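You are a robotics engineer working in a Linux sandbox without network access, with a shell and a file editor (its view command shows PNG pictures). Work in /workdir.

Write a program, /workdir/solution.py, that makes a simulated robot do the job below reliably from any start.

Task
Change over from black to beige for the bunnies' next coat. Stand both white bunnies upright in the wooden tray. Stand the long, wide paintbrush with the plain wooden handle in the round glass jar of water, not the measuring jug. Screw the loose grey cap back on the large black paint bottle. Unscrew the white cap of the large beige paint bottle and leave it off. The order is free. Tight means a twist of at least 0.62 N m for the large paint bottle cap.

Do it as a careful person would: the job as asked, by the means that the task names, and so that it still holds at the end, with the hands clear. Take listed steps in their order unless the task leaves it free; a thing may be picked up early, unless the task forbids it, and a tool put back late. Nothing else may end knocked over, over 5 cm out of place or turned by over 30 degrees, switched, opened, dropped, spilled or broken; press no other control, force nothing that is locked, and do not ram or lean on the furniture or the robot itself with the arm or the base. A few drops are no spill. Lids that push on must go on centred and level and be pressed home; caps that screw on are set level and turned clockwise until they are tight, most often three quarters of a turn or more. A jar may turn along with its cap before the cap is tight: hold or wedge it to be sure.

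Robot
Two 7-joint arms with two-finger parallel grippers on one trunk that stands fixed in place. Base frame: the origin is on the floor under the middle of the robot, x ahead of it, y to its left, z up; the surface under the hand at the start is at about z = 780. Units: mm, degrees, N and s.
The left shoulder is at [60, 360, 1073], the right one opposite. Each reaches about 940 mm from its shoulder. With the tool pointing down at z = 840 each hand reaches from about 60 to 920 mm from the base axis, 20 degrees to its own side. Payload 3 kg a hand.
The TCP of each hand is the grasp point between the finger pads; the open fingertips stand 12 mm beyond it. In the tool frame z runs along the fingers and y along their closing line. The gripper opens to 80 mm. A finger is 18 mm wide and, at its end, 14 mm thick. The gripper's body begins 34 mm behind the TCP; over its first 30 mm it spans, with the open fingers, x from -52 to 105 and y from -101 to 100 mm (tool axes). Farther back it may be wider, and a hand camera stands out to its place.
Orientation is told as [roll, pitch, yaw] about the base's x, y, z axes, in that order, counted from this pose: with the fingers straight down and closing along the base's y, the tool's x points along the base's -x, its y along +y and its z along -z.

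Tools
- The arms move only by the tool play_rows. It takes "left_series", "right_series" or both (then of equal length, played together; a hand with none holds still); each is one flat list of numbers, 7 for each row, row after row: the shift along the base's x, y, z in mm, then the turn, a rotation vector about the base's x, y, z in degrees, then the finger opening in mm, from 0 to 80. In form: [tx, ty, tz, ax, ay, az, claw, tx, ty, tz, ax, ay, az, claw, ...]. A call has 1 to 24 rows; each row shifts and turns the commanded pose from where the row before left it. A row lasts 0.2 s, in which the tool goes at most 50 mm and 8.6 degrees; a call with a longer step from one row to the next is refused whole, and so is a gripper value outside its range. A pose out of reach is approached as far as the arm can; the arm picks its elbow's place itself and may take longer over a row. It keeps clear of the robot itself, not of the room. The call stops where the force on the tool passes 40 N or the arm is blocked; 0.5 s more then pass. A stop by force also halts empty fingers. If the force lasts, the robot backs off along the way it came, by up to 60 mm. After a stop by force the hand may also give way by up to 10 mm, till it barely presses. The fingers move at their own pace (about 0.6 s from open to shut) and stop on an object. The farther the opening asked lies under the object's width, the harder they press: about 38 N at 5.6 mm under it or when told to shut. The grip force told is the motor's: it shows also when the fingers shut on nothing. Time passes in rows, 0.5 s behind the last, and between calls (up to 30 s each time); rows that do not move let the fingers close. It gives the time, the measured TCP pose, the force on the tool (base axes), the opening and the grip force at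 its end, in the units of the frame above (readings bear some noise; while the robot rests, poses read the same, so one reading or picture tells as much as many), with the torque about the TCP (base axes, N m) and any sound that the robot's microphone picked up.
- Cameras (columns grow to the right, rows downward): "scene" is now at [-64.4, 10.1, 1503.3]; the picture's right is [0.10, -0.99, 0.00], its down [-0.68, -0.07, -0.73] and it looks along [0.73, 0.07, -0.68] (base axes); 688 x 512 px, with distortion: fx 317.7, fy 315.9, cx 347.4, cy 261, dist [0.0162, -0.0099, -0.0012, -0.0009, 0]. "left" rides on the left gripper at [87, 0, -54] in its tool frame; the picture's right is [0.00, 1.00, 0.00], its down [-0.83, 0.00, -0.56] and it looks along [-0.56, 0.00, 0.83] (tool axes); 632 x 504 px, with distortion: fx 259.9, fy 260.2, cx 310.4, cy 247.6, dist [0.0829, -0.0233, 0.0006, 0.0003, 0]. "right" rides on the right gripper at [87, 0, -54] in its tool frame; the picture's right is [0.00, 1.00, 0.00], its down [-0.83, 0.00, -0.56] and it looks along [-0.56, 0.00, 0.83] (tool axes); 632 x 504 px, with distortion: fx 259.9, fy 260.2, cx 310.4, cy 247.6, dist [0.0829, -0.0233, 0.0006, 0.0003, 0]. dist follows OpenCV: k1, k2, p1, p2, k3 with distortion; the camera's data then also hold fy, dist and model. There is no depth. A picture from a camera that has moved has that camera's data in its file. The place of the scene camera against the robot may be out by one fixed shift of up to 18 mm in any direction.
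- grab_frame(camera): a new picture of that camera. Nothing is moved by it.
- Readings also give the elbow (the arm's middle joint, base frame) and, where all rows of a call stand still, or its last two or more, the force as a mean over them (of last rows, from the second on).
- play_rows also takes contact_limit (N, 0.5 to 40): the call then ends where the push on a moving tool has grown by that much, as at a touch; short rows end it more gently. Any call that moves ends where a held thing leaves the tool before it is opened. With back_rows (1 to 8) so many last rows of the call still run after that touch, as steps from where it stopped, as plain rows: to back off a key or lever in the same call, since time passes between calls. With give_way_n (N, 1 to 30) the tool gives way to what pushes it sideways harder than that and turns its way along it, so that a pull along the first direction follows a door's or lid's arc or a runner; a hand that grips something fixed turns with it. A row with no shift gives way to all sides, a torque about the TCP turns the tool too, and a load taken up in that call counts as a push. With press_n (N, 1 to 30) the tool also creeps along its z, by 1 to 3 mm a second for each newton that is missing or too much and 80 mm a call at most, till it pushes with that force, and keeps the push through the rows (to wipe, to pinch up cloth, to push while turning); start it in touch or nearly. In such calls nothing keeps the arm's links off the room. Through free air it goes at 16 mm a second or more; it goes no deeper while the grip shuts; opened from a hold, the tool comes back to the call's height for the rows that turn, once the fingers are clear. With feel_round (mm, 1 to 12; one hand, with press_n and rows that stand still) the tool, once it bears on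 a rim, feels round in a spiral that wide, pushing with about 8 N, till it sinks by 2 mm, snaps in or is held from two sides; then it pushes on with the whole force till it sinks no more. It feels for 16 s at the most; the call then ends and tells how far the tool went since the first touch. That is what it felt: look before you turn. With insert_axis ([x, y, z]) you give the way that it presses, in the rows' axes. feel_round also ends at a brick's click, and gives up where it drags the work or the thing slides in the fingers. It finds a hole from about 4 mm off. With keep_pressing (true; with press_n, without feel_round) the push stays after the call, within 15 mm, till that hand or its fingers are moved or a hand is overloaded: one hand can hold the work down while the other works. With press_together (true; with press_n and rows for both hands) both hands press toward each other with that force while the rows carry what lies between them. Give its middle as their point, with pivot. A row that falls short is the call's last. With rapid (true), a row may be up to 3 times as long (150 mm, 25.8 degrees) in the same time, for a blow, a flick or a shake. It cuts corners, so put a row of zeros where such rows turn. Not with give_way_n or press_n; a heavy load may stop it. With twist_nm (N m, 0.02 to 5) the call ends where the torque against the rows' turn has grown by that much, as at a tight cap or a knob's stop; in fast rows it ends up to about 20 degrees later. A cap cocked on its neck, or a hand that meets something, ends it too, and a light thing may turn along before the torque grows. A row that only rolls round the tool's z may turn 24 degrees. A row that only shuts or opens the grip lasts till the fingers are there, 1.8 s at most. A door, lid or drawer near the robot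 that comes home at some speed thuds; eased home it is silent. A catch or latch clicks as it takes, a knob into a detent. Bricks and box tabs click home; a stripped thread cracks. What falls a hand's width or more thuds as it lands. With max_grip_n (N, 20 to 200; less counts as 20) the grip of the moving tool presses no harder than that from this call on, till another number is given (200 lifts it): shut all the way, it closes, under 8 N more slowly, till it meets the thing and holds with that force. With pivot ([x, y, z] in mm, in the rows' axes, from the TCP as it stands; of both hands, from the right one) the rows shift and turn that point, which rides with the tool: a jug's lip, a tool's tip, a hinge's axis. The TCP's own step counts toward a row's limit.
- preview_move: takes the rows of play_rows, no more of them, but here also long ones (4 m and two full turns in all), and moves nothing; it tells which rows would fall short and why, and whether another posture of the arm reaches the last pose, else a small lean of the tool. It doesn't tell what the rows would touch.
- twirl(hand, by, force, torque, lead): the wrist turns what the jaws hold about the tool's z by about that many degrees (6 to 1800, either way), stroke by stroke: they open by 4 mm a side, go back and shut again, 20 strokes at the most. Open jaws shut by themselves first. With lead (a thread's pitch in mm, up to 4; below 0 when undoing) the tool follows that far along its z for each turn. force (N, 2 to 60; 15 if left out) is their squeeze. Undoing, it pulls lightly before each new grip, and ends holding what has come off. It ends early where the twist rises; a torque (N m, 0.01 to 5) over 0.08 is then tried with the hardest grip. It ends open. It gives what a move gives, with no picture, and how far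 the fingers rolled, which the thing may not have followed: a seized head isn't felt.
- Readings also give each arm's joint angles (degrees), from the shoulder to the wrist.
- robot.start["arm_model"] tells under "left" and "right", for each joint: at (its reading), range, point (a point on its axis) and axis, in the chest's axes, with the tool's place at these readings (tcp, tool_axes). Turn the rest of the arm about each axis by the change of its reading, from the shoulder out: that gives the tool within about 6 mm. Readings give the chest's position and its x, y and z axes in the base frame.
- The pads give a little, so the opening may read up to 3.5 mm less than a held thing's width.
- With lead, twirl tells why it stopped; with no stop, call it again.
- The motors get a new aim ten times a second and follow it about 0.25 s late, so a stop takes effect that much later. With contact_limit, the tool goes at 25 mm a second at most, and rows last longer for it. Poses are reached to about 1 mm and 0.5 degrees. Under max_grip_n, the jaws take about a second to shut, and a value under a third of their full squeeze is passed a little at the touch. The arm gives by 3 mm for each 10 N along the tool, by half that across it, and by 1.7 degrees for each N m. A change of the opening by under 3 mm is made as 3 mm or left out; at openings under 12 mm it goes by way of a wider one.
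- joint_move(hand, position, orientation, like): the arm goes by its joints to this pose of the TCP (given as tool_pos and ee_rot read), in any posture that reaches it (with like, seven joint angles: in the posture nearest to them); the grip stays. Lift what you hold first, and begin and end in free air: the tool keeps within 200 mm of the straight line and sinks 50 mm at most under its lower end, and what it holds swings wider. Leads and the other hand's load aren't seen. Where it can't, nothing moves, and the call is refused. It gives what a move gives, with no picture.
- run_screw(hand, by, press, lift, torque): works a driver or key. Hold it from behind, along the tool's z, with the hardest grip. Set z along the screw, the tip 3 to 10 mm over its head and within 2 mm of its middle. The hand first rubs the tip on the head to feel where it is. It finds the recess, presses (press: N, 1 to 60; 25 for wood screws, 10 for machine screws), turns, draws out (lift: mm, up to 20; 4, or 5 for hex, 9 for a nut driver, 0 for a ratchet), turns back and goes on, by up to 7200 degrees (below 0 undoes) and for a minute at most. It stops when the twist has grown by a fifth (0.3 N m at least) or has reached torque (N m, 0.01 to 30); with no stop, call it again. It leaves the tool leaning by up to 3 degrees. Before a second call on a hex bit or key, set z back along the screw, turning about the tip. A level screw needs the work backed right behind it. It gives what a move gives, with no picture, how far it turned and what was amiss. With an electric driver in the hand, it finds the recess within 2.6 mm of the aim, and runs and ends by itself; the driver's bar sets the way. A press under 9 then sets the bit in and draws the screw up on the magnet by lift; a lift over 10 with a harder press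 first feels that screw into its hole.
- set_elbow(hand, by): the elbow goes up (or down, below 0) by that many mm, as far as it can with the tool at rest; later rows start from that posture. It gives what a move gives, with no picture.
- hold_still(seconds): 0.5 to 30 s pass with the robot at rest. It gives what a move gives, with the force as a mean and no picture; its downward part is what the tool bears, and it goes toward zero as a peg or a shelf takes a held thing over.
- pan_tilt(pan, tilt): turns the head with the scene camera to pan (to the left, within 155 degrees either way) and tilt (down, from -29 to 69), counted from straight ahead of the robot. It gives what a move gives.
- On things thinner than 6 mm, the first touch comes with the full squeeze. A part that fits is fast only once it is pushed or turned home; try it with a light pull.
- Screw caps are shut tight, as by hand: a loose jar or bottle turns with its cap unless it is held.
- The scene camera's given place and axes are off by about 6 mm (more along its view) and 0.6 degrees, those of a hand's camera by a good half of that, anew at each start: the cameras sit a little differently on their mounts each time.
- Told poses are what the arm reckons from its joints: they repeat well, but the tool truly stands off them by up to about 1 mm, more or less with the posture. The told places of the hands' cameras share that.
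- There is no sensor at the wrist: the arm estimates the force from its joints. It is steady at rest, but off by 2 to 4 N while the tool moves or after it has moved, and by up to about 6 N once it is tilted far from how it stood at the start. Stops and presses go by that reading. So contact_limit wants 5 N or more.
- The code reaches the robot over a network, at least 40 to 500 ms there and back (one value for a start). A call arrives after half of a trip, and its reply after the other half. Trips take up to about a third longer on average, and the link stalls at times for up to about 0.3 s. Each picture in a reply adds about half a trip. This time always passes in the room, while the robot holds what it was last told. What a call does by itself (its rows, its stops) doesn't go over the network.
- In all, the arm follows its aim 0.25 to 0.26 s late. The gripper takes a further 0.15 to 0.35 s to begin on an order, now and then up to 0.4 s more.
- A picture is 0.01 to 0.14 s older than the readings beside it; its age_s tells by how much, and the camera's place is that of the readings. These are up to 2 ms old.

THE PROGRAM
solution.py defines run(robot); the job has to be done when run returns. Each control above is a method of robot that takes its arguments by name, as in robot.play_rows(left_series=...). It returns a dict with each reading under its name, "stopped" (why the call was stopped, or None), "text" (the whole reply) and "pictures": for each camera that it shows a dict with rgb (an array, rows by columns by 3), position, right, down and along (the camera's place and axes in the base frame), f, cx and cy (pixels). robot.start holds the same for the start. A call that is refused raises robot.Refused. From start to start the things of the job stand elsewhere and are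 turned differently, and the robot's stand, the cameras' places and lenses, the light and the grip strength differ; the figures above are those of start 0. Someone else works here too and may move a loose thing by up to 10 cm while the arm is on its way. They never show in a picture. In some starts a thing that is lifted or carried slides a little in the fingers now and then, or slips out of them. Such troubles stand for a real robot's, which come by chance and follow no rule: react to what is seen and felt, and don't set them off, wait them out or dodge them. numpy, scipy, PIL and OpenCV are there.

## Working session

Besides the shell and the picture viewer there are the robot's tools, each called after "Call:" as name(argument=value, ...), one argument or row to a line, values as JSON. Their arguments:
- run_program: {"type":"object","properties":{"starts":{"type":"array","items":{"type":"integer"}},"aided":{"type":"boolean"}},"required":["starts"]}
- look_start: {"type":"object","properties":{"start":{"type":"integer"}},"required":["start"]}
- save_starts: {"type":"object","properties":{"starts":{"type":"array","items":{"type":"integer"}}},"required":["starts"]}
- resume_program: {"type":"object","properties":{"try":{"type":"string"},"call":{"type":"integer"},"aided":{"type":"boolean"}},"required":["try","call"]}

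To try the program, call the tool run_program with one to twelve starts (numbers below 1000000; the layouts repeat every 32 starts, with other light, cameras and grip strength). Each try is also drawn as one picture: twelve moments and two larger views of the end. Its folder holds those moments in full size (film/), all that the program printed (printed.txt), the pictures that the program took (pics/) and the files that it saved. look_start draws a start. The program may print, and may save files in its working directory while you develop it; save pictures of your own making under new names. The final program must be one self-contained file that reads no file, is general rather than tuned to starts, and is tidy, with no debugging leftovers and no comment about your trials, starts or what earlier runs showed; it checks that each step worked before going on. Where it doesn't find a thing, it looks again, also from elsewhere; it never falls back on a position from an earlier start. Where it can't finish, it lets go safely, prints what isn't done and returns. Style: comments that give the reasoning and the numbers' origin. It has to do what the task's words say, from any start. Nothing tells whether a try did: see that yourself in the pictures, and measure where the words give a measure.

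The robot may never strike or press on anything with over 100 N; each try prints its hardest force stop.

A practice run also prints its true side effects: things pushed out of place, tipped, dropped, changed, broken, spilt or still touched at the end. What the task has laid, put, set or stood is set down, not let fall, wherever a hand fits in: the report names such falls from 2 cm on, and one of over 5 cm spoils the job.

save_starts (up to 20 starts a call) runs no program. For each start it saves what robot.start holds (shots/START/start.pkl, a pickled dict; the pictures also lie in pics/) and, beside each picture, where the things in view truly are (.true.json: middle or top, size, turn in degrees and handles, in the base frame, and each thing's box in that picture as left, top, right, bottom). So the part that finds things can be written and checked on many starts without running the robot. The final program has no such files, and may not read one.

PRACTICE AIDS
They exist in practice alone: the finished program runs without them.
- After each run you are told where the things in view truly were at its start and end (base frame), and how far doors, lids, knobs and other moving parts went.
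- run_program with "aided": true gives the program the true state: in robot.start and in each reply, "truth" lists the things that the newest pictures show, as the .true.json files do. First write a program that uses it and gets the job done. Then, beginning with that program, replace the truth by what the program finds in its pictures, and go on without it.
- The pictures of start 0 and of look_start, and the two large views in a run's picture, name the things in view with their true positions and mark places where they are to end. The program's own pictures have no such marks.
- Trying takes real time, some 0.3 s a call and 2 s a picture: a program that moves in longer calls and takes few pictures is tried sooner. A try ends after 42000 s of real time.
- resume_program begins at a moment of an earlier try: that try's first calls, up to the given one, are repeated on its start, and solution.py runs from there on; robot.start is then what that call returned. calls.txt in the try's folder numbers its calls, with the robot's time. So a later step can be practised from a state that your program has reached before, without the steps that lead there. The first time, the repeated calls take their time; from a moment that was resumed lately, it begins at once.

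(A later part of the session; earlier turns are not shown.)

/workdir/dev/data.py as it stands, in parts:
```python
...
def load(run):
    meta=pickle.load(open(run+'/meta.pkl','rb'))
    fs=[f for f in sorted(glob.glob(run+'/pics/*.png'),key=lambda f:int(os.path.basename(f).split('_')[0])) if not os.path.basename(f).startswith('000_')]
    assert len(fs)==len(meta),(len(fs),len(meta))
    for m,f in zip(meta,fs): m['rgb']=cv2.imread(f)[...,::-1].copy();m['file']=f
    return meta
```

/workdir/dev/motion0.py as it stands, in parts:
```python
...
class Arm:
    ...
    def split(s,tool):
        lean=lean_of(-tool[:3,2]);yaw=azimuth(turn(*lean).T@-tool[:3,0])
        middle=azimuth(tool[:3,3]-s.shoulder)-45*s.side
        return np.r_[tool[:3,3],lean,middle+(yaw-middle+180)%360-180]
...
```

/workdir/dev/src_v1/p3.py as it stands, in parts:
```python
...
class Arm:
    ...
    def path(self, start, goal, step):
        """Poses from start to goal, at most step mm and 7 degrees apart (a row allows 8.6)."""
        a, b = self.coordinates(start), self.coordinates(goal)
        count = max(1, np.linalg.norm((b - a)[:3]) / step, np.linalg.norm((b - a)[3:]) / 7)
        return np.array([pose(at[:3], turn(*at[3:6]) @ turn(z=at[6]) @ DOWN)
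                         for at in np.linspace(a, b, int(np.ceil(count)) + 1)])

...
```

Call:
run_program(
  starts=[352,353,354,355,356,357,358,359,360,361],
)

```text
start 352: the program ran to its end; ended at 1685 s after 625 calls; force stops 0; side effects: none; picture: runs/049_start352/film.png
truly, at the start (base frame, mm): bunny figurine middle [591.0, 127.0, 810.0], turned 90.0 degrees; wooden tray top [360.0, 300.0, 785.0], turned -90.0 degrees; bunny figurine middle [650.0, 68.0, 810.0], turned 91.0 degrees; wide flat paintbrush middle [535.0, -306.0, 785.0], turned 82.0 degrees; rinse jar middle [400.0, -360.0, 828.0], turned -90.0 degrees; large paint bottle middle [577.0, -98.0, 851.0], turned -113.0 degrees; large paint bottle middle [380.0, -10.0, 851.0], turned -90.0 degrees; small paint bottle cap middle [810.0, -365.0, 865.0], turned -76.0 degrees; paint cup middle [625.0, -320.0, 798.0], turned -90.0 degrees; paint cup middle [645.0, -245.0, 798.0], turned -90.0 degrees; large paint bottle cap middle [380.0, -10.0, 919.0], turned -90.0 degrees; small paint bottle cap middle [818.0, -433.0, 865.0], turned -91.0 degrees; paint cup middle [663.0, -168.0, 798.0], turned -90.0 degrees; small paint bottle middle [810.0, -365.0, 823.0], turned -76.0 degrees; small paint bottle cap middle [810.0, -501.0, 865.0], turned -106.0 degrees; wooden stir stick middle [725.0, -400.0, 781.0], turned -86.0 degrees
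truly, at the end (base frame, mm): bunny figurine middle [362.0, 240.0, 815.0], turned -30.0 degrees; wooden tray top [360.0, 300.0, 785.0], turned -90.0 degrees; bunny figurine middle [359.0, 360.0, 815.0], turned -154.0 degrees; wide flat paintbrush middle [362.0, -365.0, 892.0], turned 3.0 degrees; rinse jar middle [400.0, -360.0, 828.0], turned -90.0 degrees; large paint bottle middle [578.0, -98.0, 851.0], turned -113.0 degrees; large paint bottle middle [379.0, -9.0, 851.0], turned -83.0 degrees; banding wheel plate middle [600.0, 445.0, 820.0], turned to 0.0 degrees (shut 0.0, open 360.0); banding wheel middle [600.0, 445.0, 797.0], turned -90.0 degrees; wooden tray middle [360.0, 300.0, 791.0], turned -90.0 degrees; cleaning rag middle [583.0, -637.0, 781.0], its own corners [[491.0, -558.0, 781.0], [503.0, -725.0, 781.0], [670.0, -714.0, 783.0], [658.0, -548.0, 781.0]], 100% lying open; craft dryer middle [630.0, 644.0, 809.0], turned -135.0 degrees; craft dryer switch middle [671.0, 661.0, 829.0], slid to 0.0 (shut 0.0, open 12.0); paint cup middle [625.0, -320.0, 798.0], turned -90.0 degrees; fine paintbrush middle [753.0, -579.0, 862.0], turned 153.0 degrees; small flat paintbrush middle [772.0, -599.0, 866.0], turned -98.0 degrees
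truly, parts that move: banding wheel plate turns from 0 (shut) to 360 (open) degrees: 0 at the start, 0 to 0 on the way, 0 at the end; craft dryer switch slides from 0 (shut) to 12 (open) mm: 0 at the start, 0 to 0 on the way, 0 at the end
While standing the bunnies in the tray: the load slipped out of the left hand.
While taking the white cap off the beige bottle: the load slipped out of the left hand.
While standing the brush in the jar: the load slipped out of the right hand.
All done.

start 353: the program ran to its end; ended at 1290 s after 478 calls; force stops 0; side effects: none; picture: runs/049_start353/film.png
truly, at the start (base frame, mm): bunny figurine middle [656.0, 128.0, 810.0], turned -143.0 degrees; wooden tray top [386.0, 260.0, 785.0], turned -121.0 degrees; bunny figurine middle [654.0, 47.0, 810.0], turned 16.0 degrees; wide flat paintbrush middle [585.0, -356.0, 785.0], turned 82.0 degrees; rinse jar middle [333.0, -252.0, 828.0], turned 144.0 degrees; large paint bottle middle [627.0, -148.0, 851.0], turned -112.0 degrees; large paint bottle middle [338.0, 22.0, 851.0], turned -73.0 degrees; banding wheel plate middle [650.0, 395.0, 820.0], turned to 0.0 degrees (shut 0.0, open 360.0); paint cup middle [675.0, -370.0, 798.0], turned -90.0 degrees; paint cup middle [695.0, -295.0, 798.0], turned -90.0 degrees; small paint bottle cap middle [860.0, -415.0, 865.0], turned -76.0 degrees; banding wheel middle [650.0, 395.0, 797.0], turned -90.0 degrees; paint cup middle [713.0, -218.0, 798.0], turned -90.0 degrees; large paint bottle cap middle [470.0, -250.0, 792.0], turned -90.0 degrees; lower palette sheet middle [677.0, 40.0, 780.0], its own corners [[555.0, 176.0, 783.0], [568.0, -89.0, 781.0], [792.0, -91.0, 780.0], [785.0, 190.0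, 786.0]], 100% lying open; upper palette sheet middle [681.0, 33.0, 781.0], its own corners [[554.0, 170.0, 783.0], [585.0, -113.0, 786.0], [799.0, -104.0, 785.0], [784.0, 188.0, 787.0]], 100% lying open
truly, at the end (base frame, mm): bunny figurine middle [419.0, 311.0, 815.0], turned 144.0 degrees; wooden tray top [386.0, 260.0, 785.0], turned -121.0 degrees; bunny figurine middle [356.0, 209.0, 815.0], turned 117.0 degrees; wide flat paintbrush middle [295.0, -245.0, 892.0], turned -4.0 degrees; rinse jar middle [333.0, -252.0, 828.0], turned 144.0 degrees; large paint bottle middle [628.0, -148.0, 851.0], turned -112.0 degrees; large paint bottle middle [339.0, 22.0, 851.0], turned -73.0 degrees; banding wheel plate middle [650.0, 395.0, 820.0], turned to 0.0 degrees (shut 0.0, open 360.0); wooden tray middle [386.0, 260.0, 791.0], turned -121.0 degrees; banding wheel middle [650.0, 395.0, 797.0], turned -90.0 degrees; craft dryer middle [680.0, 594.0, 809.0], turned -135.0 degrees; paint cup middle [675.0, -370.0, 798.0], turned -90.0 degrees; cleaning rag middle [633.0, -687.0, 781.0], its own corners [[541.0, -608.0, 781.0], [553.0, -775.0, 781.0], [720.0, -764.0, 783.0], [708.0, -597.0, 781.0]], 100% lying open; craft dryer switch middle [720.0, 611.0, 829.0], slid to 0.0 (shut 0.0, open 12.0); large paint bottle cap middle [628.0, -148.0, 919.0], turned 161.0 degrees; paint cup middle [695.0, -295.0, 798.0], turned -90.0 degrees
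truly, parts that move: banding wheel plate turns from 0 (shut) to 360 (open) degrees: 0 at the start, 0 to 0 on the way, 0 at the end; craft dryer switch slides from 0 (shut) to 12 (open) mm: 0 at the start, 0 to 0 on the way, 0 at the end
While standing the bunnies in the tray: the load slid half out of the left hand.
All done.

start 354: the program ran to its end; ended at 921 s after 393 calls; force stops 0; side effects: something was spilt; picture: runs/049_start354/film.png
truly, at the start (base frame, mm): bunny figurine middle [568.0, 249.0, 810.0], turned -151.0 degrees; wooden tray top [385.0, 612.0, 785.0], turned -83.0 degrees; bunny figurine middle [621.0, 352.0, 810.0], turned 143.0 degrees; wide flat paintbrush middle [535.0, -156.0, 785.0], turned 82.0 degrees; rinse jar middle [430.0, -345.0, 828.0], turned 29.0 degrees; large paint bottle middle [577.0, 52.0, 851.0], turned -112.0 degrees; large paint bottle middle [459.0, 253.0, 851.0], turned 132.0 degrees; large paint bottle cap middle [459.0, 253.0, 919.0], turned 132.0 degrees; paint cup middle [625.0, -170.0, 798.0], turned -90.0 degrees; paint cup middle [645.0, -95.0, 798.0], turned -90.0 degrees; large paint bottle cap middle [420.0, -50.0, 792.0], turned -90.0 degrees; paint cup middle [663.0, -18.0, 798.0], turned -90.0 degrees; small paint bottle cap middle [810.0, -215.0, 865.0], turned -76.0 degrees; wooden stir stick middle [725.0, -250.0, 781.0], turned -86.0 degrees; small paint bottle cap middle [818.0, -283.0, 865.0], turned -91.0 degrees; small paint bottle middle [810.0, -215.0, 823.0], turned -76.0 degrees
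truly, at the end (base frame, mm): bunny figurine middle [382.0, 672.0, 815.0], turned -6.0 degrees; wooden tray top [385.0, 612.0, 785.0], turned -83.0 degrees; bunny figurine middle [392.0, 554.0, 815.0], turned 145.0 degrees; wide flat paintbrush middle [392.0, -345.0, 892.0], turned -2.0 degrees; rinse jar middle [430.0, -345.0, 828.0], turned 29.0 degrees; large paint bottle middle [578.0, 53.0, 851.0], turned -112.0 degrees; large paint bottle middle [459.0, 252.0, 851.0], turned 134.0 degrees; wooden tray middle [385.0, 612.0, 791.0], turned -83.0 degrees; banding wheel plate middle [600.0, 595.0, 820.0], turned to 0.0 degrees (shut 0.0, open 360.0); cleaning rag middle [583.0, -487.0, 781.0], its own corners [[491.0, -408.0, 781.0], [503.0, -575.0, 781.0], [670.0, -564.0, 783.0], [658.0, -397.0, 781.0]], 100% lying open; banding wheel middle [600.0, 595.0, 797.0], turned -90.0 degrees; fine paintbrush middle [753.0, -429.0, 862.0], turned 153.0 degrees; small flat paintbrush middle [772.0, -449.0, 866.0], turned -98.0 degrees; sponge middle [740.0, -535.0, 796.0]; medium flat paintbrush middle [789.0, -416.0, 875.0], turned 23.0 degrees; lower palette sheet middle [627.0, 241.0, 780.0], its own corners [[504.0, 376.0, 783.0], [519.0, 111.0, 781.0], [742.0, 110.0, 780.0], [734.0, 390.0, 786.0]], 100% lying open
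truly, parts that move: banding wheel plate turns from 0 (shut) to 360 (open) degrees: 0 at the start, 0 to 0 on the way, 0 at the end; craft dryer switch slides from 0 (shut) to 12 (open) mm: 0 at the start, 0 to 0 on the way, 0 at the end
All done.

start 355: the program ran to its end; ended at 983 s after 393 calls; force stops 0; side effects: none; picture: runs/049_start355/film.png
truly, at the start (base frame, mm): bunny figurine middle [667.0, -1.0, 810.0], turned -15.0 degrees; wooden tray top [397.0, 268.0, 785.0], turned -82.0 degrees; bunny figurine middle [590.0, 157.0, 810.0], turned 5.0 degrees; wide flat paintbrush middle [535.0, -306.0, 785.0], turned 82.0 degrees; rinse jar middle [415.0, -467.0, 828.0], turned -95.0 degrees; large paint bottle middle [577.0, -98.0, 851.0], turned -113.0 degrees; large paint bottle middle [449.0, 28.0, 851.0], turned 144.0 degrees; large paint bottle cap middle [449.0, 28.0, 919.0], turned 144.0 degrees; small paint bottle cap middle [810.0, -365.0, 865.0], turned -76.0 degrees; lower palette sheet middle [627.0, 90.0, 780.0], its own corners [[505.0, 226.0, 783.0], [518.0, -39.0, 781.0], [742.0, -41.0, 780.0], [735.0, 239.0, 786.0]], 100% lying open; upper palette sheet middle [631.0, 83.0, 781.0], its own corners [[504.0, 220.0, 783.0], [535.0, -64.0, 787.0], [749.0, -54.0, 786.0], [734.0, 238.0, 787.0]], 100% lying open; small paint bottle cap middle [818.0, -433.0, 865.0], turned -91.0 degrees; paint cup middle [625.0, -320.0, 798.0], turned -90.0 degrees; paint cup middle [645.0, -245.0, 798.0], turned -90.0 degrees; fine paintbrush middle [753.0, -579.0, 862.0], turned 153.0 degrees; small paint bottle cap middle [810.0, -501.0, 865.0], turned -106.0 degrees
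truly, at the end (base frame, mm): bunny figurine middle [389.0, 326.0, 815.0], turned -34.0 degrees; wooden tray top [397.0, 268.0, 785.0], turned -82.0 degrees; bunny figurine middle [405.0, 209.0, 815.0], turned 173.0 degrees; wide flat paintbrush middle [377.0, -468.0, 892.0], turned 0.0 degrees; rinse jar middle [415.0, -467.0, 828.0], turned -95.0 degrees; large paint bottle middle [577.0, -98.0, 851.0], turned -113.0 degrees; large paint bottle middle [449.0, 28.0, 851.0], turned 152.0 degrees; large paint bottle cap middle [426.0, 499.0, 792.0], turned 107.0 degrees; banding wheel plate middle [600.0, 445.0, 820.0], turned to 0.0 degrees (shut 0.0, open 360.0); banding wheel middle [600.0, 445.0, 797.0], turned -90.0 degrees; wooden tray middle [397.0, 268.0, 791.0], turned -82.0 degrees; cleaning rag middle [583.0, -637.0, 781.0], its own corners [[491.0, -558.0, 781.0], [503.0, -725.0, 781.0], [670.0, -714.0, 783.0], [658.0, -548.0, 781.0]], 100% lying open; craft dryer middle [630.0, 644.0, 809.0], turned -135.0 degrees; paint cup middle [625.0, -320.0, 798.0], turned -90.0 degrees; fine paintbrush middle [753.0, -579.0, 862.0], turned 153.0 degrees; small flat paintbrush middle [772.0, -599.0, 866.0], turned -98.0 degrees
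truly, parts that move: banding wheel plate turns from 0 (shut) to 360 (open) degrees: 0 at the start, 0 to 0 on the way, 0 at the end; craft dryer switch slides from 0 (shut) to 12 (open) mm: 0 at the start, 0 to 0 on the way, 0 at the end
All done.

start 356: the program ran to its end; ended at 955 s after 432 calls; force stops 0; side effects: none; picture: runs/049_start356/film.png
truly, at the start (base frame, mm): bunny figurine middle [677.0, 251.0, 810.0], turned -164.0 degrees; wooden tray top [500.0, 294.0, 785.0], turned -75.0 degrees; bunny figurine middle [721.0, 110.0, 810.0], turned -62.0 degrees; wide flat paintbrush middle [685.0, -256.0, 785.0], turned 82.0 degrees; rinse jar middle [546.0, -267.0, 828.0], turned 15.0 degrees; large paint bottle middle [727.0, -48.0, 851.0], turned -113.0 degrees; large paint bottle middle [415.0, -143.0, 851.0], turned -141.0 degrees; large paint bottle cap middle [415.0, -143.0, 919.0], turned -141.0 degrees; large paint bottle cap middle [570.0, -150.0, 792.0], turned -90.0 degrees; paint cup middle [775.0, -270.0, 798.0], turned -90.0 degrees; paint cup middle [795.0, -195.0, 798.0], turned -90.0 degrees; wooden tray middle [500.0, 294.0, 791.0], turned -75.0 degrees; paint cup middle [813.0, -118.0, 798.0], turned -90.0 degrees
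truly, at the end (base frame, mm): bunny figurine middle [519.0, 238.0, 815.0], turned 2.0 degrees; wooden tray top [500.0, 294.0, 785.0], turned -75.0 degrees; bunny figurine middle [484.0, 351.0, 815.0], turned -127.0 degrees; wide flat paintbrush middle [508.0, -260.0, 892.0], turned -5.0 degrees; rinse jar middle [546.0, -267.0, 828.0], turned 15.0 degrees; large paint bottle middle [728.0, -48.0, 851.0], turned -114.0 degrees; large paint bottle middle [415.0, -143.0, 851.0], turned -141.0 degrees; large paint bottle cap middle [501.0, -374.0, 792.0], turned -87.0 degrees; wooden tray middle [500.0, 294.0, 791.0], turned -75.0 degrees; banding wheel plate middle [750.0, 495.0, 820.0], turned to 0.0 degrees (shut 0.0, open 360.0); banding wheel middle [750.0, 495.0, 797.0], turned -90.0 degrees; cleaning rag middle [733.0, -587.0, 781.0], its own corners [[641.0, -508.0, 781.0], [653.0, -675.0, 781.0], [820.0, -664.0, 783.0], [808.0, -498.0, 781.0]], 100% lying open
truly, parts that move: banding wheel plate turns from 0 (shut) to 360 (open) degrees: 0 at the start, 0 to 0 on the way, 0 at the end
All done.

start 357: the program ran to its end; ended at 1025 s after 441 calls; force stops 0; side effects: none; picture: runs/049_start357/film.png
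truly, at the start (base frame, mm): bunny figurine middle [517.0, 263.0, 810.0], turned -72.0 degrees; wooden tray top [339.0, 423.0, 785.0], turned 103.0 degrees; bunny figurine middle [672.0, 135.0, 792.0], turned -52.0 degrees; wide flat paintbrush middle [535.0, -256.0, 785.0], turned 82.0 degrees; rinse jar middle [302.0, -138.0, 828.0], turned -124.0 degrees; large paint bottle middle [577.0, -48.0, 851.0], turned -113.0 degrees; large paint bottle middle [298.0, -11.0, 851.0], turned 110.0 degrees; large paint bottle cap middle [420.0, -150.0, 792.0], turned -90.0 degrees; paint cup middle [645.0, -195.0, 798.0], turned -90.0 degrees; paint cup middle [625.0, -270.0, 798.0], turned -90.0 degrees; large paint bottle cap middle [298.0, -11.0, 919.0], turned 110.0 degrees; paint cup middle [663.0, -118.0, 798.0], turned -90.0 degrees; lower palette sheet middle [627.0, 140.0, 780.0], its own corners [[505.0, 276.0, 780.0], [518.0, 11.0, 781.0], [742.0, 9.0, 780.0], [735.0, 290.0, 785.0]], 100% lying open; upper palette sheet middle [637.0, 143.0, 781.0], its own corners [[501.0, 270.0, 780.0], [552.0, -10.0, 787.0], [764.0, 14.0, 785.0], [728.0, 304.0, 792.0]], 100% lying open; small paint bottle cap middle [810.0, -315.0, 865.0], turned -76.0 degrees; wooden stir stick middle [725.0, -350.0, 781.0], turned -86.0 degrees
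truly, at the end (base frame, mm): bunny figurine middle [354.0, 364.0, 815.0], turned -6.0 degrees; wooden tray top [339.0, 423.0, 785.0], turned 103.0 degrees; bunny figurine middle [326.0, 480.0, 815.0], turned -156.0 degrees; wide flat paintbrush middle [272.0, -161.0, 892.0], turned 39.0 degrees; rinse jar middle [302.0, -138.0, 828.0], turned -124.0 degrees; large paint bottle middle [578.0, -48.0, 851.0], turned -112.0 degrees; large paint bottle middle [298.0, -14.0, 851.0], turned 120.0 degrees; wooden tray middle [339.0, 423.0, 791.0], turned 103.0 degrees; banding wheel plate middle [600.0, 495.0, 820.0], turned to 0.0 degrees (shut 0.0, open 360.0); banding wheel middle [600.0, 495.0, 797.0], turned -90.0 degrees; cleaning rag middle [583.0, -587.0, 781.0], its own corners [[491.0, -508.0, 781.0], [503.0, -675.0, 781.0], [670.0, -664.0, 783.0], [658.0, -498.0, 781.0]], 100% lying open; large paint bottle cap middle [425.0, -222.0, 792.0], turned 80.0 degrees; fine paintbrush middle [753.0, -529.0, 862.0], turned 153.0 degrees; craft dryer middle [630.0, 694.0, 809.0], turned -135.0 degrees; small flat paintbrush middle [772.0, -549.0, 866.0], turned -98.0 degrees; paint cup middle [625.0, -270.0, 798.0], turned -90.0 degrees
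truly, parts that move: banding wheel plate turns from 0 (shut) to 360 (open) degrees: 0 at the start, 0 to 0 on the way, 0 at the end; craft dryer switch slides from 0 (shut) to 12 (open) mm: 0 at the start, 0 to 0 on the way, 0 at the end
All done.

start 358: the program ran to its end; ended at 856 s after 388 calls; force stops 0; side effects: none; picture: runs/049_start358/film.png
truly, at the start (base frame, mm): bunny figurine middle [691.0, 177.0, 810.0], turned 90.0 degrees; wooden tray top [460.0, 350.0, 785.0], turned -90.0 degrees; bunny figurine middle [750.0, 118.0, 810.0], turned 91.0 degrees; wide flat paintbrush middle [635.0, -256.0, 785.0], turned 82.0 degrees; rinse jar middle [500.0, -310.0, 828.0], turned -90.0 degrees; large paint bottle middle [677.0, -48.0, 851.0], turned -112.0 degrees; large paint bottle middle [480.0, 40.0, 851.0], turned -90.0 degrees; large paint bottle cap middle [480.0, 40.0, 919.0], turned -90.0 degrees; paint cup middle [725.0, -270.0, 798.0], turned -90.0 degrees; paint cup middle [745.0, -195.0, 798.0], turned -90.0 degrees; large paint bottle cap middle [520.0, -150.0, 792.0], turned -90.0 degrees; small paint bottle cap middle [910.0, -315.0, 865.0], turned -76.0 degrees; paint cup middle [763.0, -118.0, 798.0], turned -90.0 degrees; lower palette sheet middle [727.0, 140.0, 780.0], its own corners [[605.0, 276.0, 783.0], [618.0, 11.0, 781.0], [842.0, 9.0, 780.0], [835.0, 290.0, 786.0]], 100% lying open; upper palette sheet middle [731.0, 133.0, 781.0], its own corners [[604.0, 270.0, 783.0], [635.0, -13.0, 786.0], [849.0, -4.0, 785.0], [834.0, 288.0, 787.0]], 100% lying open; wooden stir stick middle [825.0, -350.0, 781.0], turned -86.0 degrees
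truly, at the end (base frame, mm): bunny figurine middle [459.0, 287.0, 815.0], turned -178.0 degrees; wooden tray top [460.0, 350.0, 785.0], turned -90.0 degrees; bunny figurine middle [460.0, 409.0, 815.0], turned -154.0 degrees; wide flat paintbrush middle [462.0, -310.0, 892.0], turned 0.0 degrees; rinse jar middle [500.0, -310.0, 828.0], turned -90.0 degrees; large paint bottle middle [678.0, -48.0, 851.0], turned -111.0 degrees; large paint bottle middle [480.0, 43.0, 851.0], turned -82.0 degrees; wooden tray middle [460.0, 350.0, 791.0], turned -90.0 degrees; banding wheel plate middle [700.0, 495.0, 820.0], turned to 0.0 degrees (shut 0.0, open 360.0); banding wheel middle [700.0, 495.0, 797.0], turned -90.0 degrees; cleaning rag middle [683.0, -587.0, 781.0], its own corners [[591.0, -508.0, 781.0], [603.0, -675.0, 781.0], [770.0, -664.0, 783.0], [758.0, -497.0, 781.0]], 100% lying open
truly, parts that move: banding wheel plate turns from 0 (shut) to 360 (open) degrees: 0 at the start, 0 to 0 on the way, 0 at the end
All done.

start 359: the program ran to its end; ended at 950 s after 400 calls; force stops 0; side effects: none; picture: runs/049_start359/film.png
truly, at the start (base frame, mm): bunny figurine middle [612.0, 322.0, 810.0], turned -88.0 degrees; wooden tray top [430.0, 326.0, 785.0], turned 84.0 degrees; bunny figurine middle [712.0, 242.0, 810.0], turned 126.0 degrees; wide flat paintbrush middle [585.0, -156.0, 785.0], turned 82.0 degrees; rinse jar middle [329.0, -145.0, 828.0], turned -171.0 degrees; large paint bottle middle [627.0, 52.0, 851.0], turned -112.0 degrees; large paint bottle middle [508.0, 96.0, 851.0], turned 62.0 degrees; large paint bottle cap middle [508.0, 96.0, 919.0], turned 62.0 degrees; large paint bottle cap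 middle [470.0, -50.0, 792.0], turned -90.0 degrees; paint cup middle [695.0, -95.0, 798.0], turned -90.0 degrees; paint cup middle [675.0, -170.0, 798.0], turned -90.0 degrees; paint cup middle [713.0, -18.0, 798.0], turned -90.0 degrees; wooden tray middle [430.0, 326.0, 791.0], turned 84.0 degrees; lower palette sheet middle [677.0, 240.0, 780.0], its own corners [[555.0, 376.0, 783.0], [568.0, 111.0, 781.0], [792.0, 109.0, 780.0], [785.0, 390.0, 786.0]], 100% lying open; upper palette sheet middle [681.0, 233.0, 781.0], its own corners [[554.0, 370.0, 783.0], [585.0, 87.0, 786.0], [799.0, 96.0, 785.0], [784.0, 388.0, 787.0]], 100% lying open; small paint bottle cap middle [860.0, -215.0, 865.0], turned -76.0 degrees
truly, at the end (base frame, mm): bunny figurine middle [435.0, 385.0, 815.0], turned 175.0 degrees; wooden tray top [430.0, 326.0, 785.0], turned 84.0 degrees; bunny figurine middle [424.0, 266.0, 815.0], turned 144.0 degrees; wide flat paintbrush middle [291.0, -142.0, 892.0], turned -4.0 degrees; rinse jar middle [329.0, -145.0, 828.0], turned -171.0 degrees; large paint bottle middle [627.0, 53.0, 851.0], turned -113.0 degrees; large paint bottle middle [509.0, 97.0, 851.0], turned 62.0 degrees; wooden tray middle [430.0, 326.0, 791.0], turned 84.0 degrees; banding wheel plate middle [650.0, 595.0, 820.0], turned to 0.0 degrees (shut 0.0, open 360.0); cleaning rag middle [633.0, -487.0, 781.0], its own corners [[541.0, -408.0, 781.0], [553.0, -575.0, 781.0], [720.0, -564.0, 783.0], [708.0, -397.0, 781.0]], 100% lying open; banding wheel middle [650.0, 595.0, 797.0], turned -90.0 degrees; fine paintbrush middle [803.0, -429.0, 862.0], turned 153.0 degrees
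truly, parts that move: banding wheel plate turns from 0 (shut) to 360 (open) degrees: 0 at the start, 0 to 0 on the way, 0 at the end
All done.

start 360: the program ran to its end; ended at 865 s after 404 calls; force stops 0; side effects: none; picture: runs/049_start360/film.png
truly, at the start (base frame, mm): bunny figurine middle [572.0, 118.0, 810.0], turned -178.0 degrees; wooden tray top [384.0, 193.0, 785.0], turned 68.0 degrees; bunny figurine middle [600.0, 54.0, 810.0], turned 11.0 degrees; wide flat paintbrush middle [585.0, -306.0, 785.0], turned 82.0 degrees; rinse jar middle [409.0, -366.0, 828.0], turned 109.0 degrees; large paint bottle middle [627.0, -98.0, 851.0], turned -112.0 degrees; large paint bottle middle [332.0, -181.0, 851.0], turned -104.0 degrees; large paint bottle cap middle [332.0, -181.0, 919.0], turned -104.0 degrees; large paint bottle cap middle [470.0, -200.0, 792.0], turned -90.0 degrees; paint cup middle [675.0, -320.0, 798.0], turned -90.0 degrees; paint cup middle [695.0, -245.0, 798.0], turned -90.0 degrees; lower palette sheet middle [677.0, 90.0, 780.0], its own corners [[555.0, 226.0, 783.0], [568.0, -39.0, 781.0], [792.0, -41.0, 780.0], [785.0, 240.0, 786.0]], 100% lying open; upper palette sheet middle [681.0, 83.0, 781.0], its own corners [[554.0, 220.0, 783.0], [585.0, -63.0, 787.0], [799.0, -54.0, 786.0], [784.0, 238.0, 787.0]], 100% lying open; paint cup middle [713.0, -168.0, 798.0], turned -90.0 degrees
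truly, at the end (base frame, mm): bunny figurine middle [363.0, 139.0, 815.0], turned 49.0 degrees; wooden tray top [384.0, 193.0, 785.0], turned 68.0 degrees; bunny figurine middle [406.0, 251.0, 815.0], turned 173.0 degrees; wide flat paintbrush middle [371.0, -366.0, 892.0], turned -1.0 degrees; rinse jar middle [409.0, -366.0, 828.0], turned 109.0 degrees; large paint bottle middle [627.0, -98.0, 851.0], turned -114.0 degrees; large paint bottle middle [332.0, -180.0, 851.0], turned -103.0 degrees; banding wheel plate middle [650.0, 445.0, 820.0], turned to 0.0 degrees (shut 0.0, open 360.0); banding wheel middle [650.0, 445.0, 797.0], turned -90.0 degrees; cleaning rag middle [633.0, -637.0, 781.0], its own corners [[541.0, -558.0, 781.0], [553.0, -725.0, 781.0], [720.0, -714.0, 783.0], [708.0, -547.0, 781.0]], 100% lying open; craft dryer middle [680.0, 644.0, 809.0], turned -135.0 degrees; wooden tray middle [384.0, 193.0, 791.0], turned 68.0 degrees; paint cup middle [675.0, -320.0, 798.0], turned -90.0 degrees; fine paintbrush middle [803.0, -579.0, 862.0], turned 153.0 degrees
truly, parts that move: banding wheel plate turns from 0 (shut) to 360 (open) degrees: 0 at the start, 0 to 0 on the way, 0 at the end; craft dryer switch slides from 0 (shut) to 12 (open) mm: 0 at the start, 0 to 0 on the way, 0 at the end
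All done.

start 361: the program ran to its end; ended at 794 s after 377 calls; force stops 0; side effects: none; picture: runs/049_start361/film.png
truly, at the start (base frame, mm): bunny figurine middle [634.0, 241.0, 810.0], turned 64.0 degrees; wooden tray top [420.0, 331.0, 785.0], turned -108.0 degrees; bunny figurine middle [665.0, 153.0, 810.0], turned -60.0 degrees; wide flat paintbrush middle [635.0, -256.0, 785.0], turned 82.0 degrees; rinse jar middle [396.0, -517.0, 828.0], turned 65.0 degrees; large paint bottle middle [677.0, -48.0, 851.0], turned -113.0 degrees; large paint bottle middle [421.0, -74.0, 851.0], turned 135.0 degrees; large paint bottle cap middle [421.0, -74.0, 919.0], turned 135.0 degrees; paint cup middle [725.0, -270.0, 798.0], turned -90.0 degrees; wooden tray middle [420.0, 331.0, 791.0], turned -108.0 degrees; large paint bottle cap middle [520.0, -150.0, 792.0], turned -90.0 degrees; paint cup middle [745.0, -195.0, 798.0], turned -90.0 degrees; lower palette sheet middle [727.0, 140.0, 780.0], its own corners [[605.0, 276.0, 782.0], [618.0, 11.0, 781.0], [842.0, 9.0, 780.0], [835.0, 289.0, 787.0]], 100% lying open; fine paintbrush middle [853.0, -529.0, 862.0], turned 153.0 degrees; upper palette sheet middle [731.0, 133.0, 781.0], its own corners [[605.0, 270.0, 781.0], [635.0, -14.0, 787.0], [849.0, -5.0, 785.0], [834.0, 287.0, 787.0]], 100% lying open; small paint bottle cap middle [910.0, -315.0, 865.0], turned -76.0 degrees
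truly, at the end (base frame, mm): bunny figurine middle [440.0, 388.0, 815.0], turned -4.0 degrees; wooden tray top [420.0, 331.0, 785.0], turned -108.0 degrees; bunny figurine middle [403.0, 273.0, 815.0], turned -68.0 degrees; wide flat paintbrush middle [358.0, -517.0, 892.0], turned -1.0 degrees; rinse jar middle [396.0, -517.0, 828.0], turned 65.0 degrees; large paint bottle middle [677.0, -47.0, 851.0], turned -113.0 degrees; large paint bottle middle [421.0, -74.0, 851.0], turned 135.0 degrees; wooden tray middle [420.0, 331.0, 791.0], turned -108.0 degrees; banding wheel plate middle [700.0, 495.0, 820.0], turned to 0.0 degrees (shut 0.0, open 360.0); large paint bottle cap middle [476.0, -225.0, 792.0], turned -81.0 degrees; banding wheel middle [700.0, 495.0, 797.0], turned -90.0 degrees; cleaning rag middle [683.0, -587.0, 781.0], its own corners [[591.0, -508.0, 781.0], [603.0, -675.0, 781.0], [770.0, -664.0, 783.0], [758.0, -498.0, 781.0]], 100% lying open
truly, parts that move: banding wheel plate turns from 0 (shut) to 360 (open) degrees: 0 at the start, 0 to 0 on the way, 0 at the end
All done.
```

View /workdir/runs/049_start354/film.png

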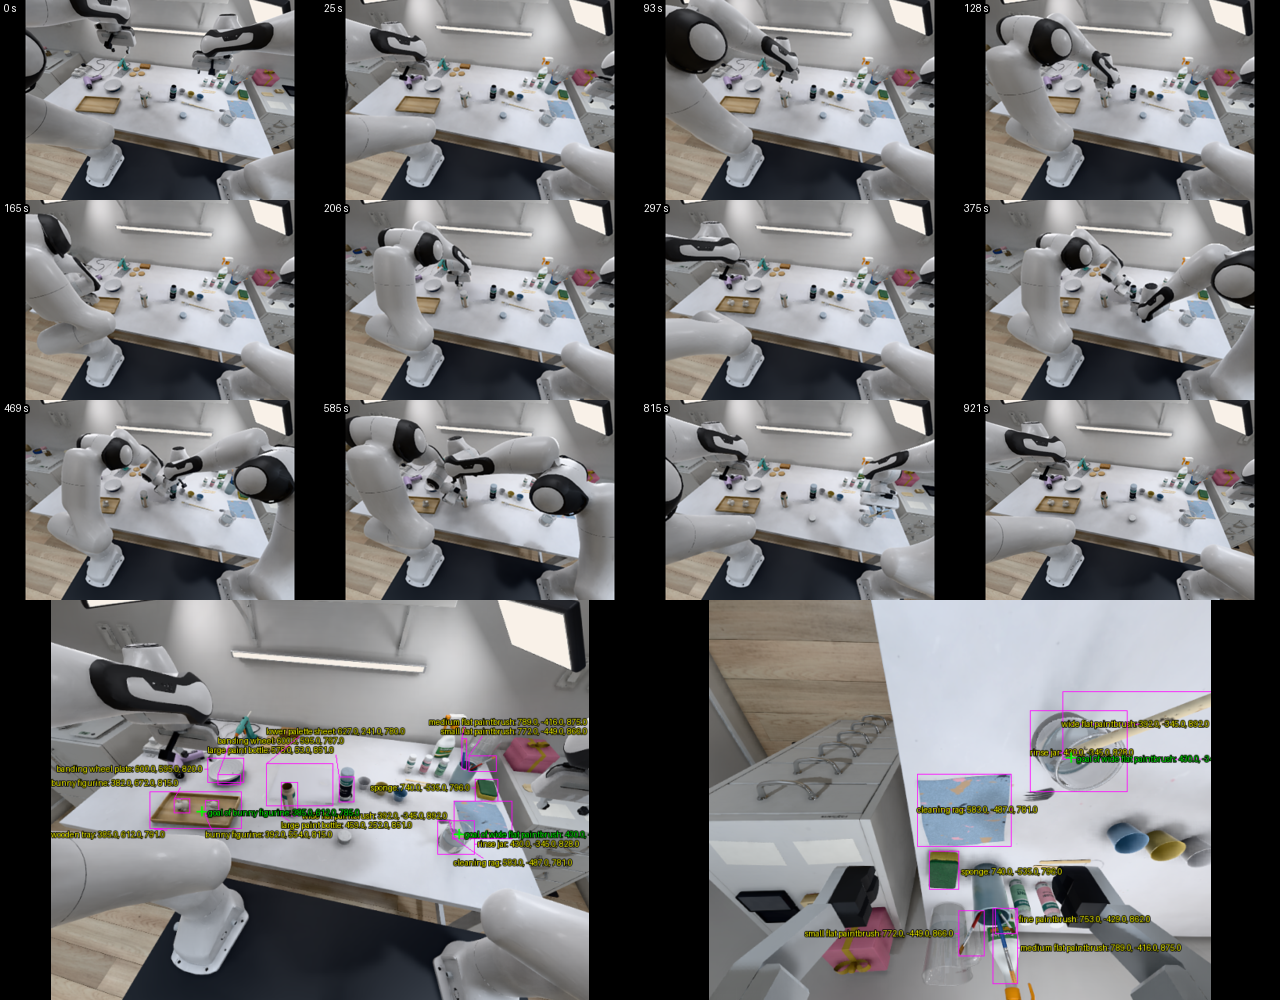

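```bash
cd /workdir && cp solution.py dev/final_v2.py && md5sum solution.py runs/049_start354/solution.py && python3 - <<'E'
for r in ('049_start354',):
    L=[l.split() for l in open(f'runs/{r}/calls.txt')]
    t=0;out=[]
    for l in L:
        d=float(l[1])-t;t=float(l[1])
        out.append({'play_rows':'%.1f'%d,'grab_frame':'P','joint_move':'J'}[l[3]]+(' '.join(l[4:])))
        if int(l[0])%25==0: out.append('\n[%s %s]'%(l[0],l[1]))
    s=' '.join(out).split('\n');print(r);print('\n'.join(s[4:]))
E
ls runs/049_start354/pics | grep png | tr '\n' ' '
```

```text
7aafd52915f295d0efa815576b5f46e8  solution.py
7aafd52915f295d0efa815576b5f46e8  runs/049_start354/solution.py
049_start354
[100 243.7] 3.0 P 5.1 P 3.0 P 2.9 P 7.2 P 3.0 P 3.0 J P 8.0 1.4 J J P 3.0 P 2.9 P 4.3 
[125 297.4] J J 3.6 1.7 J J J 1.6 P 2.9 P 3.0 P 5.1 J 5.0 7.0 P 3.8 1.3 2.1 4.2 J J P 
[150 352.2] 3.6 P 4.8 4.5 5.6 P 3.7 2.0 2.1 3.0 3.4 3.3 3.9 4.4 1.8 2.3 1.2 2.0 5.6 2.0 3.6 1.2 2.0 5.6 1.8 
[175 426.1] 3.6 1.2 2.1 5.6 2.0 3.5 1.3 2.0 5.6 2.0 3.6 1.2 2.0 5.4 2.1 3.2 1.1 2.5 1.0 1.0 1.0 1.0 0.9 1.0 2.4 
[200 484.4] 2.2 1.6 4.2 1.6 2.0 2.1 2.1 5.0 1.6 3.8 J P 2.9 P 3.0 P 4.5 J P 3.0 P 3.0 P 2.2 5.6 
[225 539.8] 1.0 J J 6.9 P 3.9 2.0 2.1 5.0 J J 5.9 P 2.3 3.3 5.9 P 4.7 2.1 1.4 1.2 2.0 5.6 2.0 3.5 
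[250 607.6] 1.2 2.0 2.6 1.7 3.6 1.2 2.0 2.6 2.0 3.6 1.2 2.4 2.6 1.8 3.6 1.2 2.0 2.6 1.9 3.6 1.1 1.8 2.6 1.9 3.7 
[275 664.1] 1.1 2.0 2.6 2.6 2.5 2.0 5.0 J 8.1 5.5 1.9 2.2 2.0 2.4 1.6 5.6 2.6 1.4 1.6 2.0 2.2 2.1 4.8 1.6 3.3 
[300 734.2] P 3.0 J J P 3.0 P 3.2 J 2.8 P 3.0 P 2.9 P 4.3 J J P 3.0 J P 2.9 J P 
[325 775.4] 3.3 1.4 J 5.8 P 4.0 1.9 2.3 2.0 3.6 P 3.4 3.8 5.6 2.8 1.9 2.2 1.5 3.2 2.2 2.8 J P 2.9 P 
[350 836.4] 3.1 J P 3.8 2.1 J P 3.0 P 2.9 P 5.0 P 3.0 P 3.0 P 7.0 P 2.9 P 2.9 J P 7.8 
[375 890.2] 1.3 J P 3.0 P 2.9 P 4.7 J P 2.9 P 3.0 P 3.2 1.6 1.4 1.6
000_left.png 000_right.png 000_scene.png 006_left.png 009_left.png 011_left.png 014_left.png 018_right.png 020_right.png 023_right.png 025_right.png 032_left.png 035_left.png 037_left.png 043_left.png 046_left.png 048_left.png 051_left.png 053_left.png 056_left.png 064_left.png 079_left.png 096_left.png 107_left.png 122_left.png 124_left.png 127_left.png 129_left.png 131_left.png 133_left.png 136_left.png 138_left.png 141_left.png 147_left.png 149_left.png 151_left.png 162_right.png 165_right.png 167_right.png 173_left.png 180_right.png 183_right.png 187_right.png 249_left.png 251_left.png 253_left.png 257_left.png 259_left.png 261_left.png 268_left.png 277_right.png 282_right.png 345_left.png 349_left.png 351_left.png 355_right.png 357_right.png 359_right.png 363_right.png 367_right.png 370_right.png 375_right.png 381_right.png 394_right.png 396_right.png 399_right.png 403_left.png 405_left.png 407_left.png 410_left.png 412_left.png 414_left.png 416_left.png 418_left.png 421_left.png 425_left.png 427_left.png 429_left.png 433_left.png 435_left.png 437_left.png 
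```

```bash
cd /workdir && python3 - <<'E'
from PIL import Image, ImageDraw
names=['357_right','381_right','394_right','396_right','399_right','427_left','435_left','351_left','187_right']
o=Image.new('RGB',(632*3,504*3))
for i,n in enumerate(names):
    im=Image.open(f'runs/049_start354/pics/{n}.png').convert('RGB');ImageDraw.Draw(im).text((5,5),n,fill=(255,0,0));o.paste(im,(i%3*632,i//3*504))
o.save('dev/spill354.png')
E
grep -l -i "spil" runs/*/printed.txt runs/*/log.txt runs/*/calls.txt 2>/dev/null | head
```

```text
(no output)
```

View /workdir/dev/spill354.png

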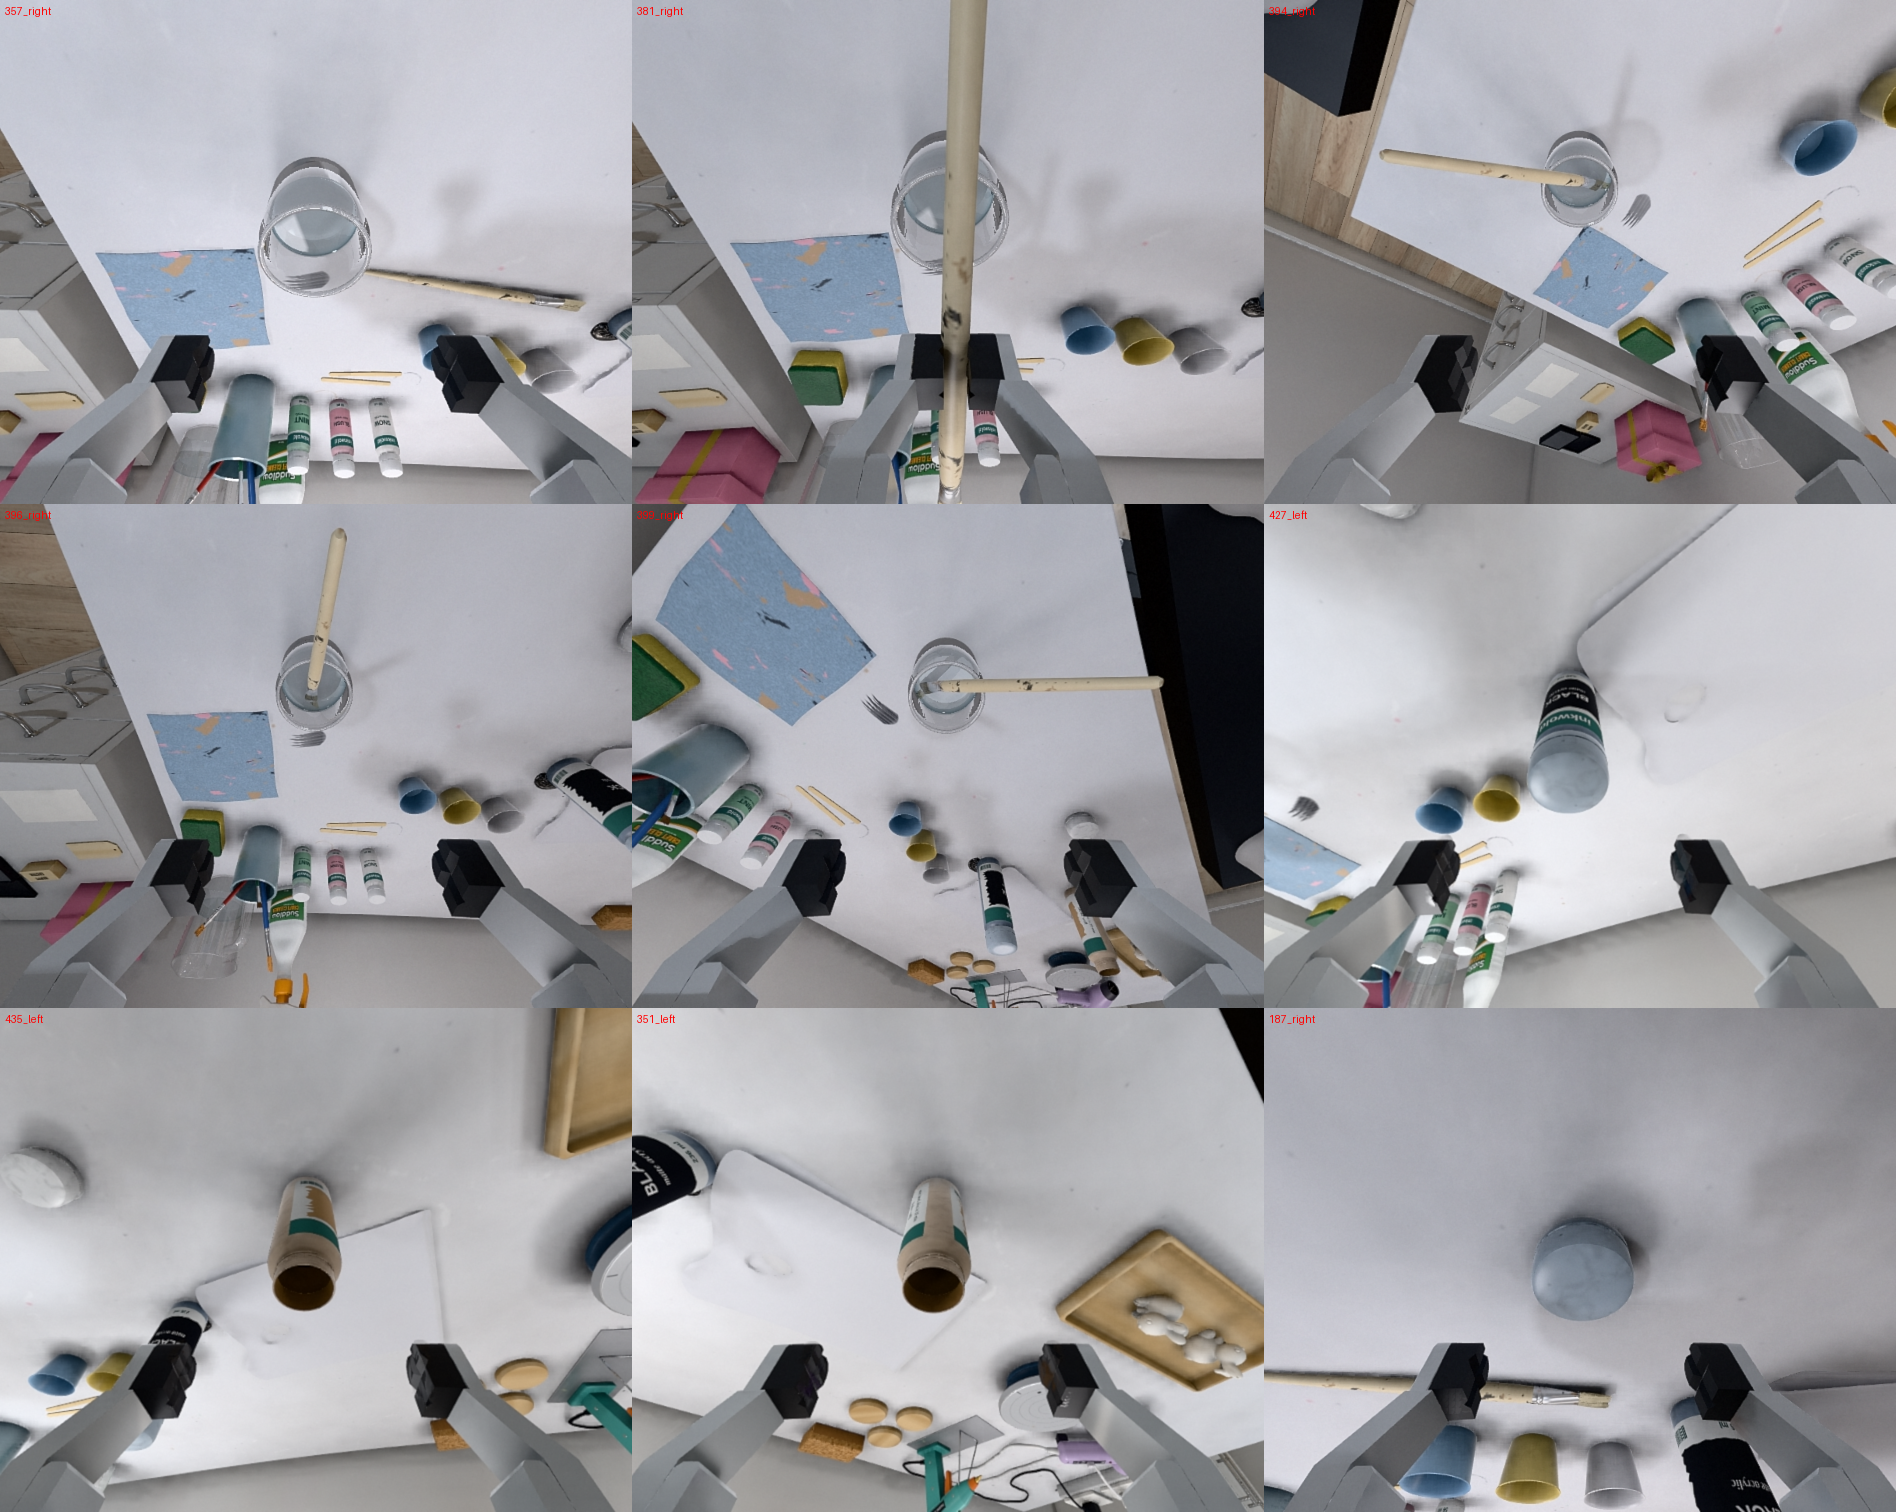

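```bash
cd /workdir && cat runs/049_start354/pics/180_right.json | head -c 600; echo; cat > dev/foot.py <<'E'
import sys,glob,json,os,numpy as np,cv2
def crops(run,P,half=50,maxd=450):
    out=[]
    for f in sorted(glob.glob(f'/workdir/runs/{run}/pics/*.png'),key=lambda f:int(os.path.basename(f).split('_')[0])):
        j=json.load(open(f[:-4]+'.json'));d=np.array(P)-j['position']
        z=d@j['along']
        if z<30 or np.linalg.norm(d)>maxd: continue
        x,y=d@j['right']/z,d@j['down']/z;r=x*x+y*y;k=1+j['dist'][0]*r+j['dist'][1]*r*r
        u,v=j['f']*x*k+j['cx'],j['f']*y*k+j['cy']
        if r>2.2 or not(10<u<622 and 10<v<494): continue
        im=cv2.imread(f);h=int(half*j['f']/z*1.2)
        c=cv2.resize(cv2.getRectSubPix(im,(2*h,2*h),(float(u),float(v))),(200,200),interpolation=cv2.INTER_CUBIC)
        cv2.putText(c,os.path.basename(f)[:-4],(3,14),0,.5,(0,0,255),1);out.append(c)
    return out
def sheet(C,f,n=7):
    C=C+[np.zeros_like(C[0])]*(-len(C)%n);cv2.imwrite(f,np.vstack([np.hstack(C[i:i+n]) for i in range(0,len(C),n)]))
if __name__=='__main__':
    sheet(crops(sys.argv[1],list(map(float,sys.argv[2:5]))),'/workdir/dev/foot.png')
E
python3 dev/foot.py 049_start354 585 35 780
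```

```text
{"position": [510.5, -3.2, 1052.1], "right": [-0.6298, 0.7768, -0.0001], "down": [0.6435, 0.5218, 0.56], "along": [0.4352, 0.3526, -0.8285], "f": 259.9, "cx": 310.4, "cy": 247.6, "fy": 260.2, "dist": [0.0829, -0.0233, 0.0006, 0.0003, 0], "model": "radial", "age_s": 0.138}
```

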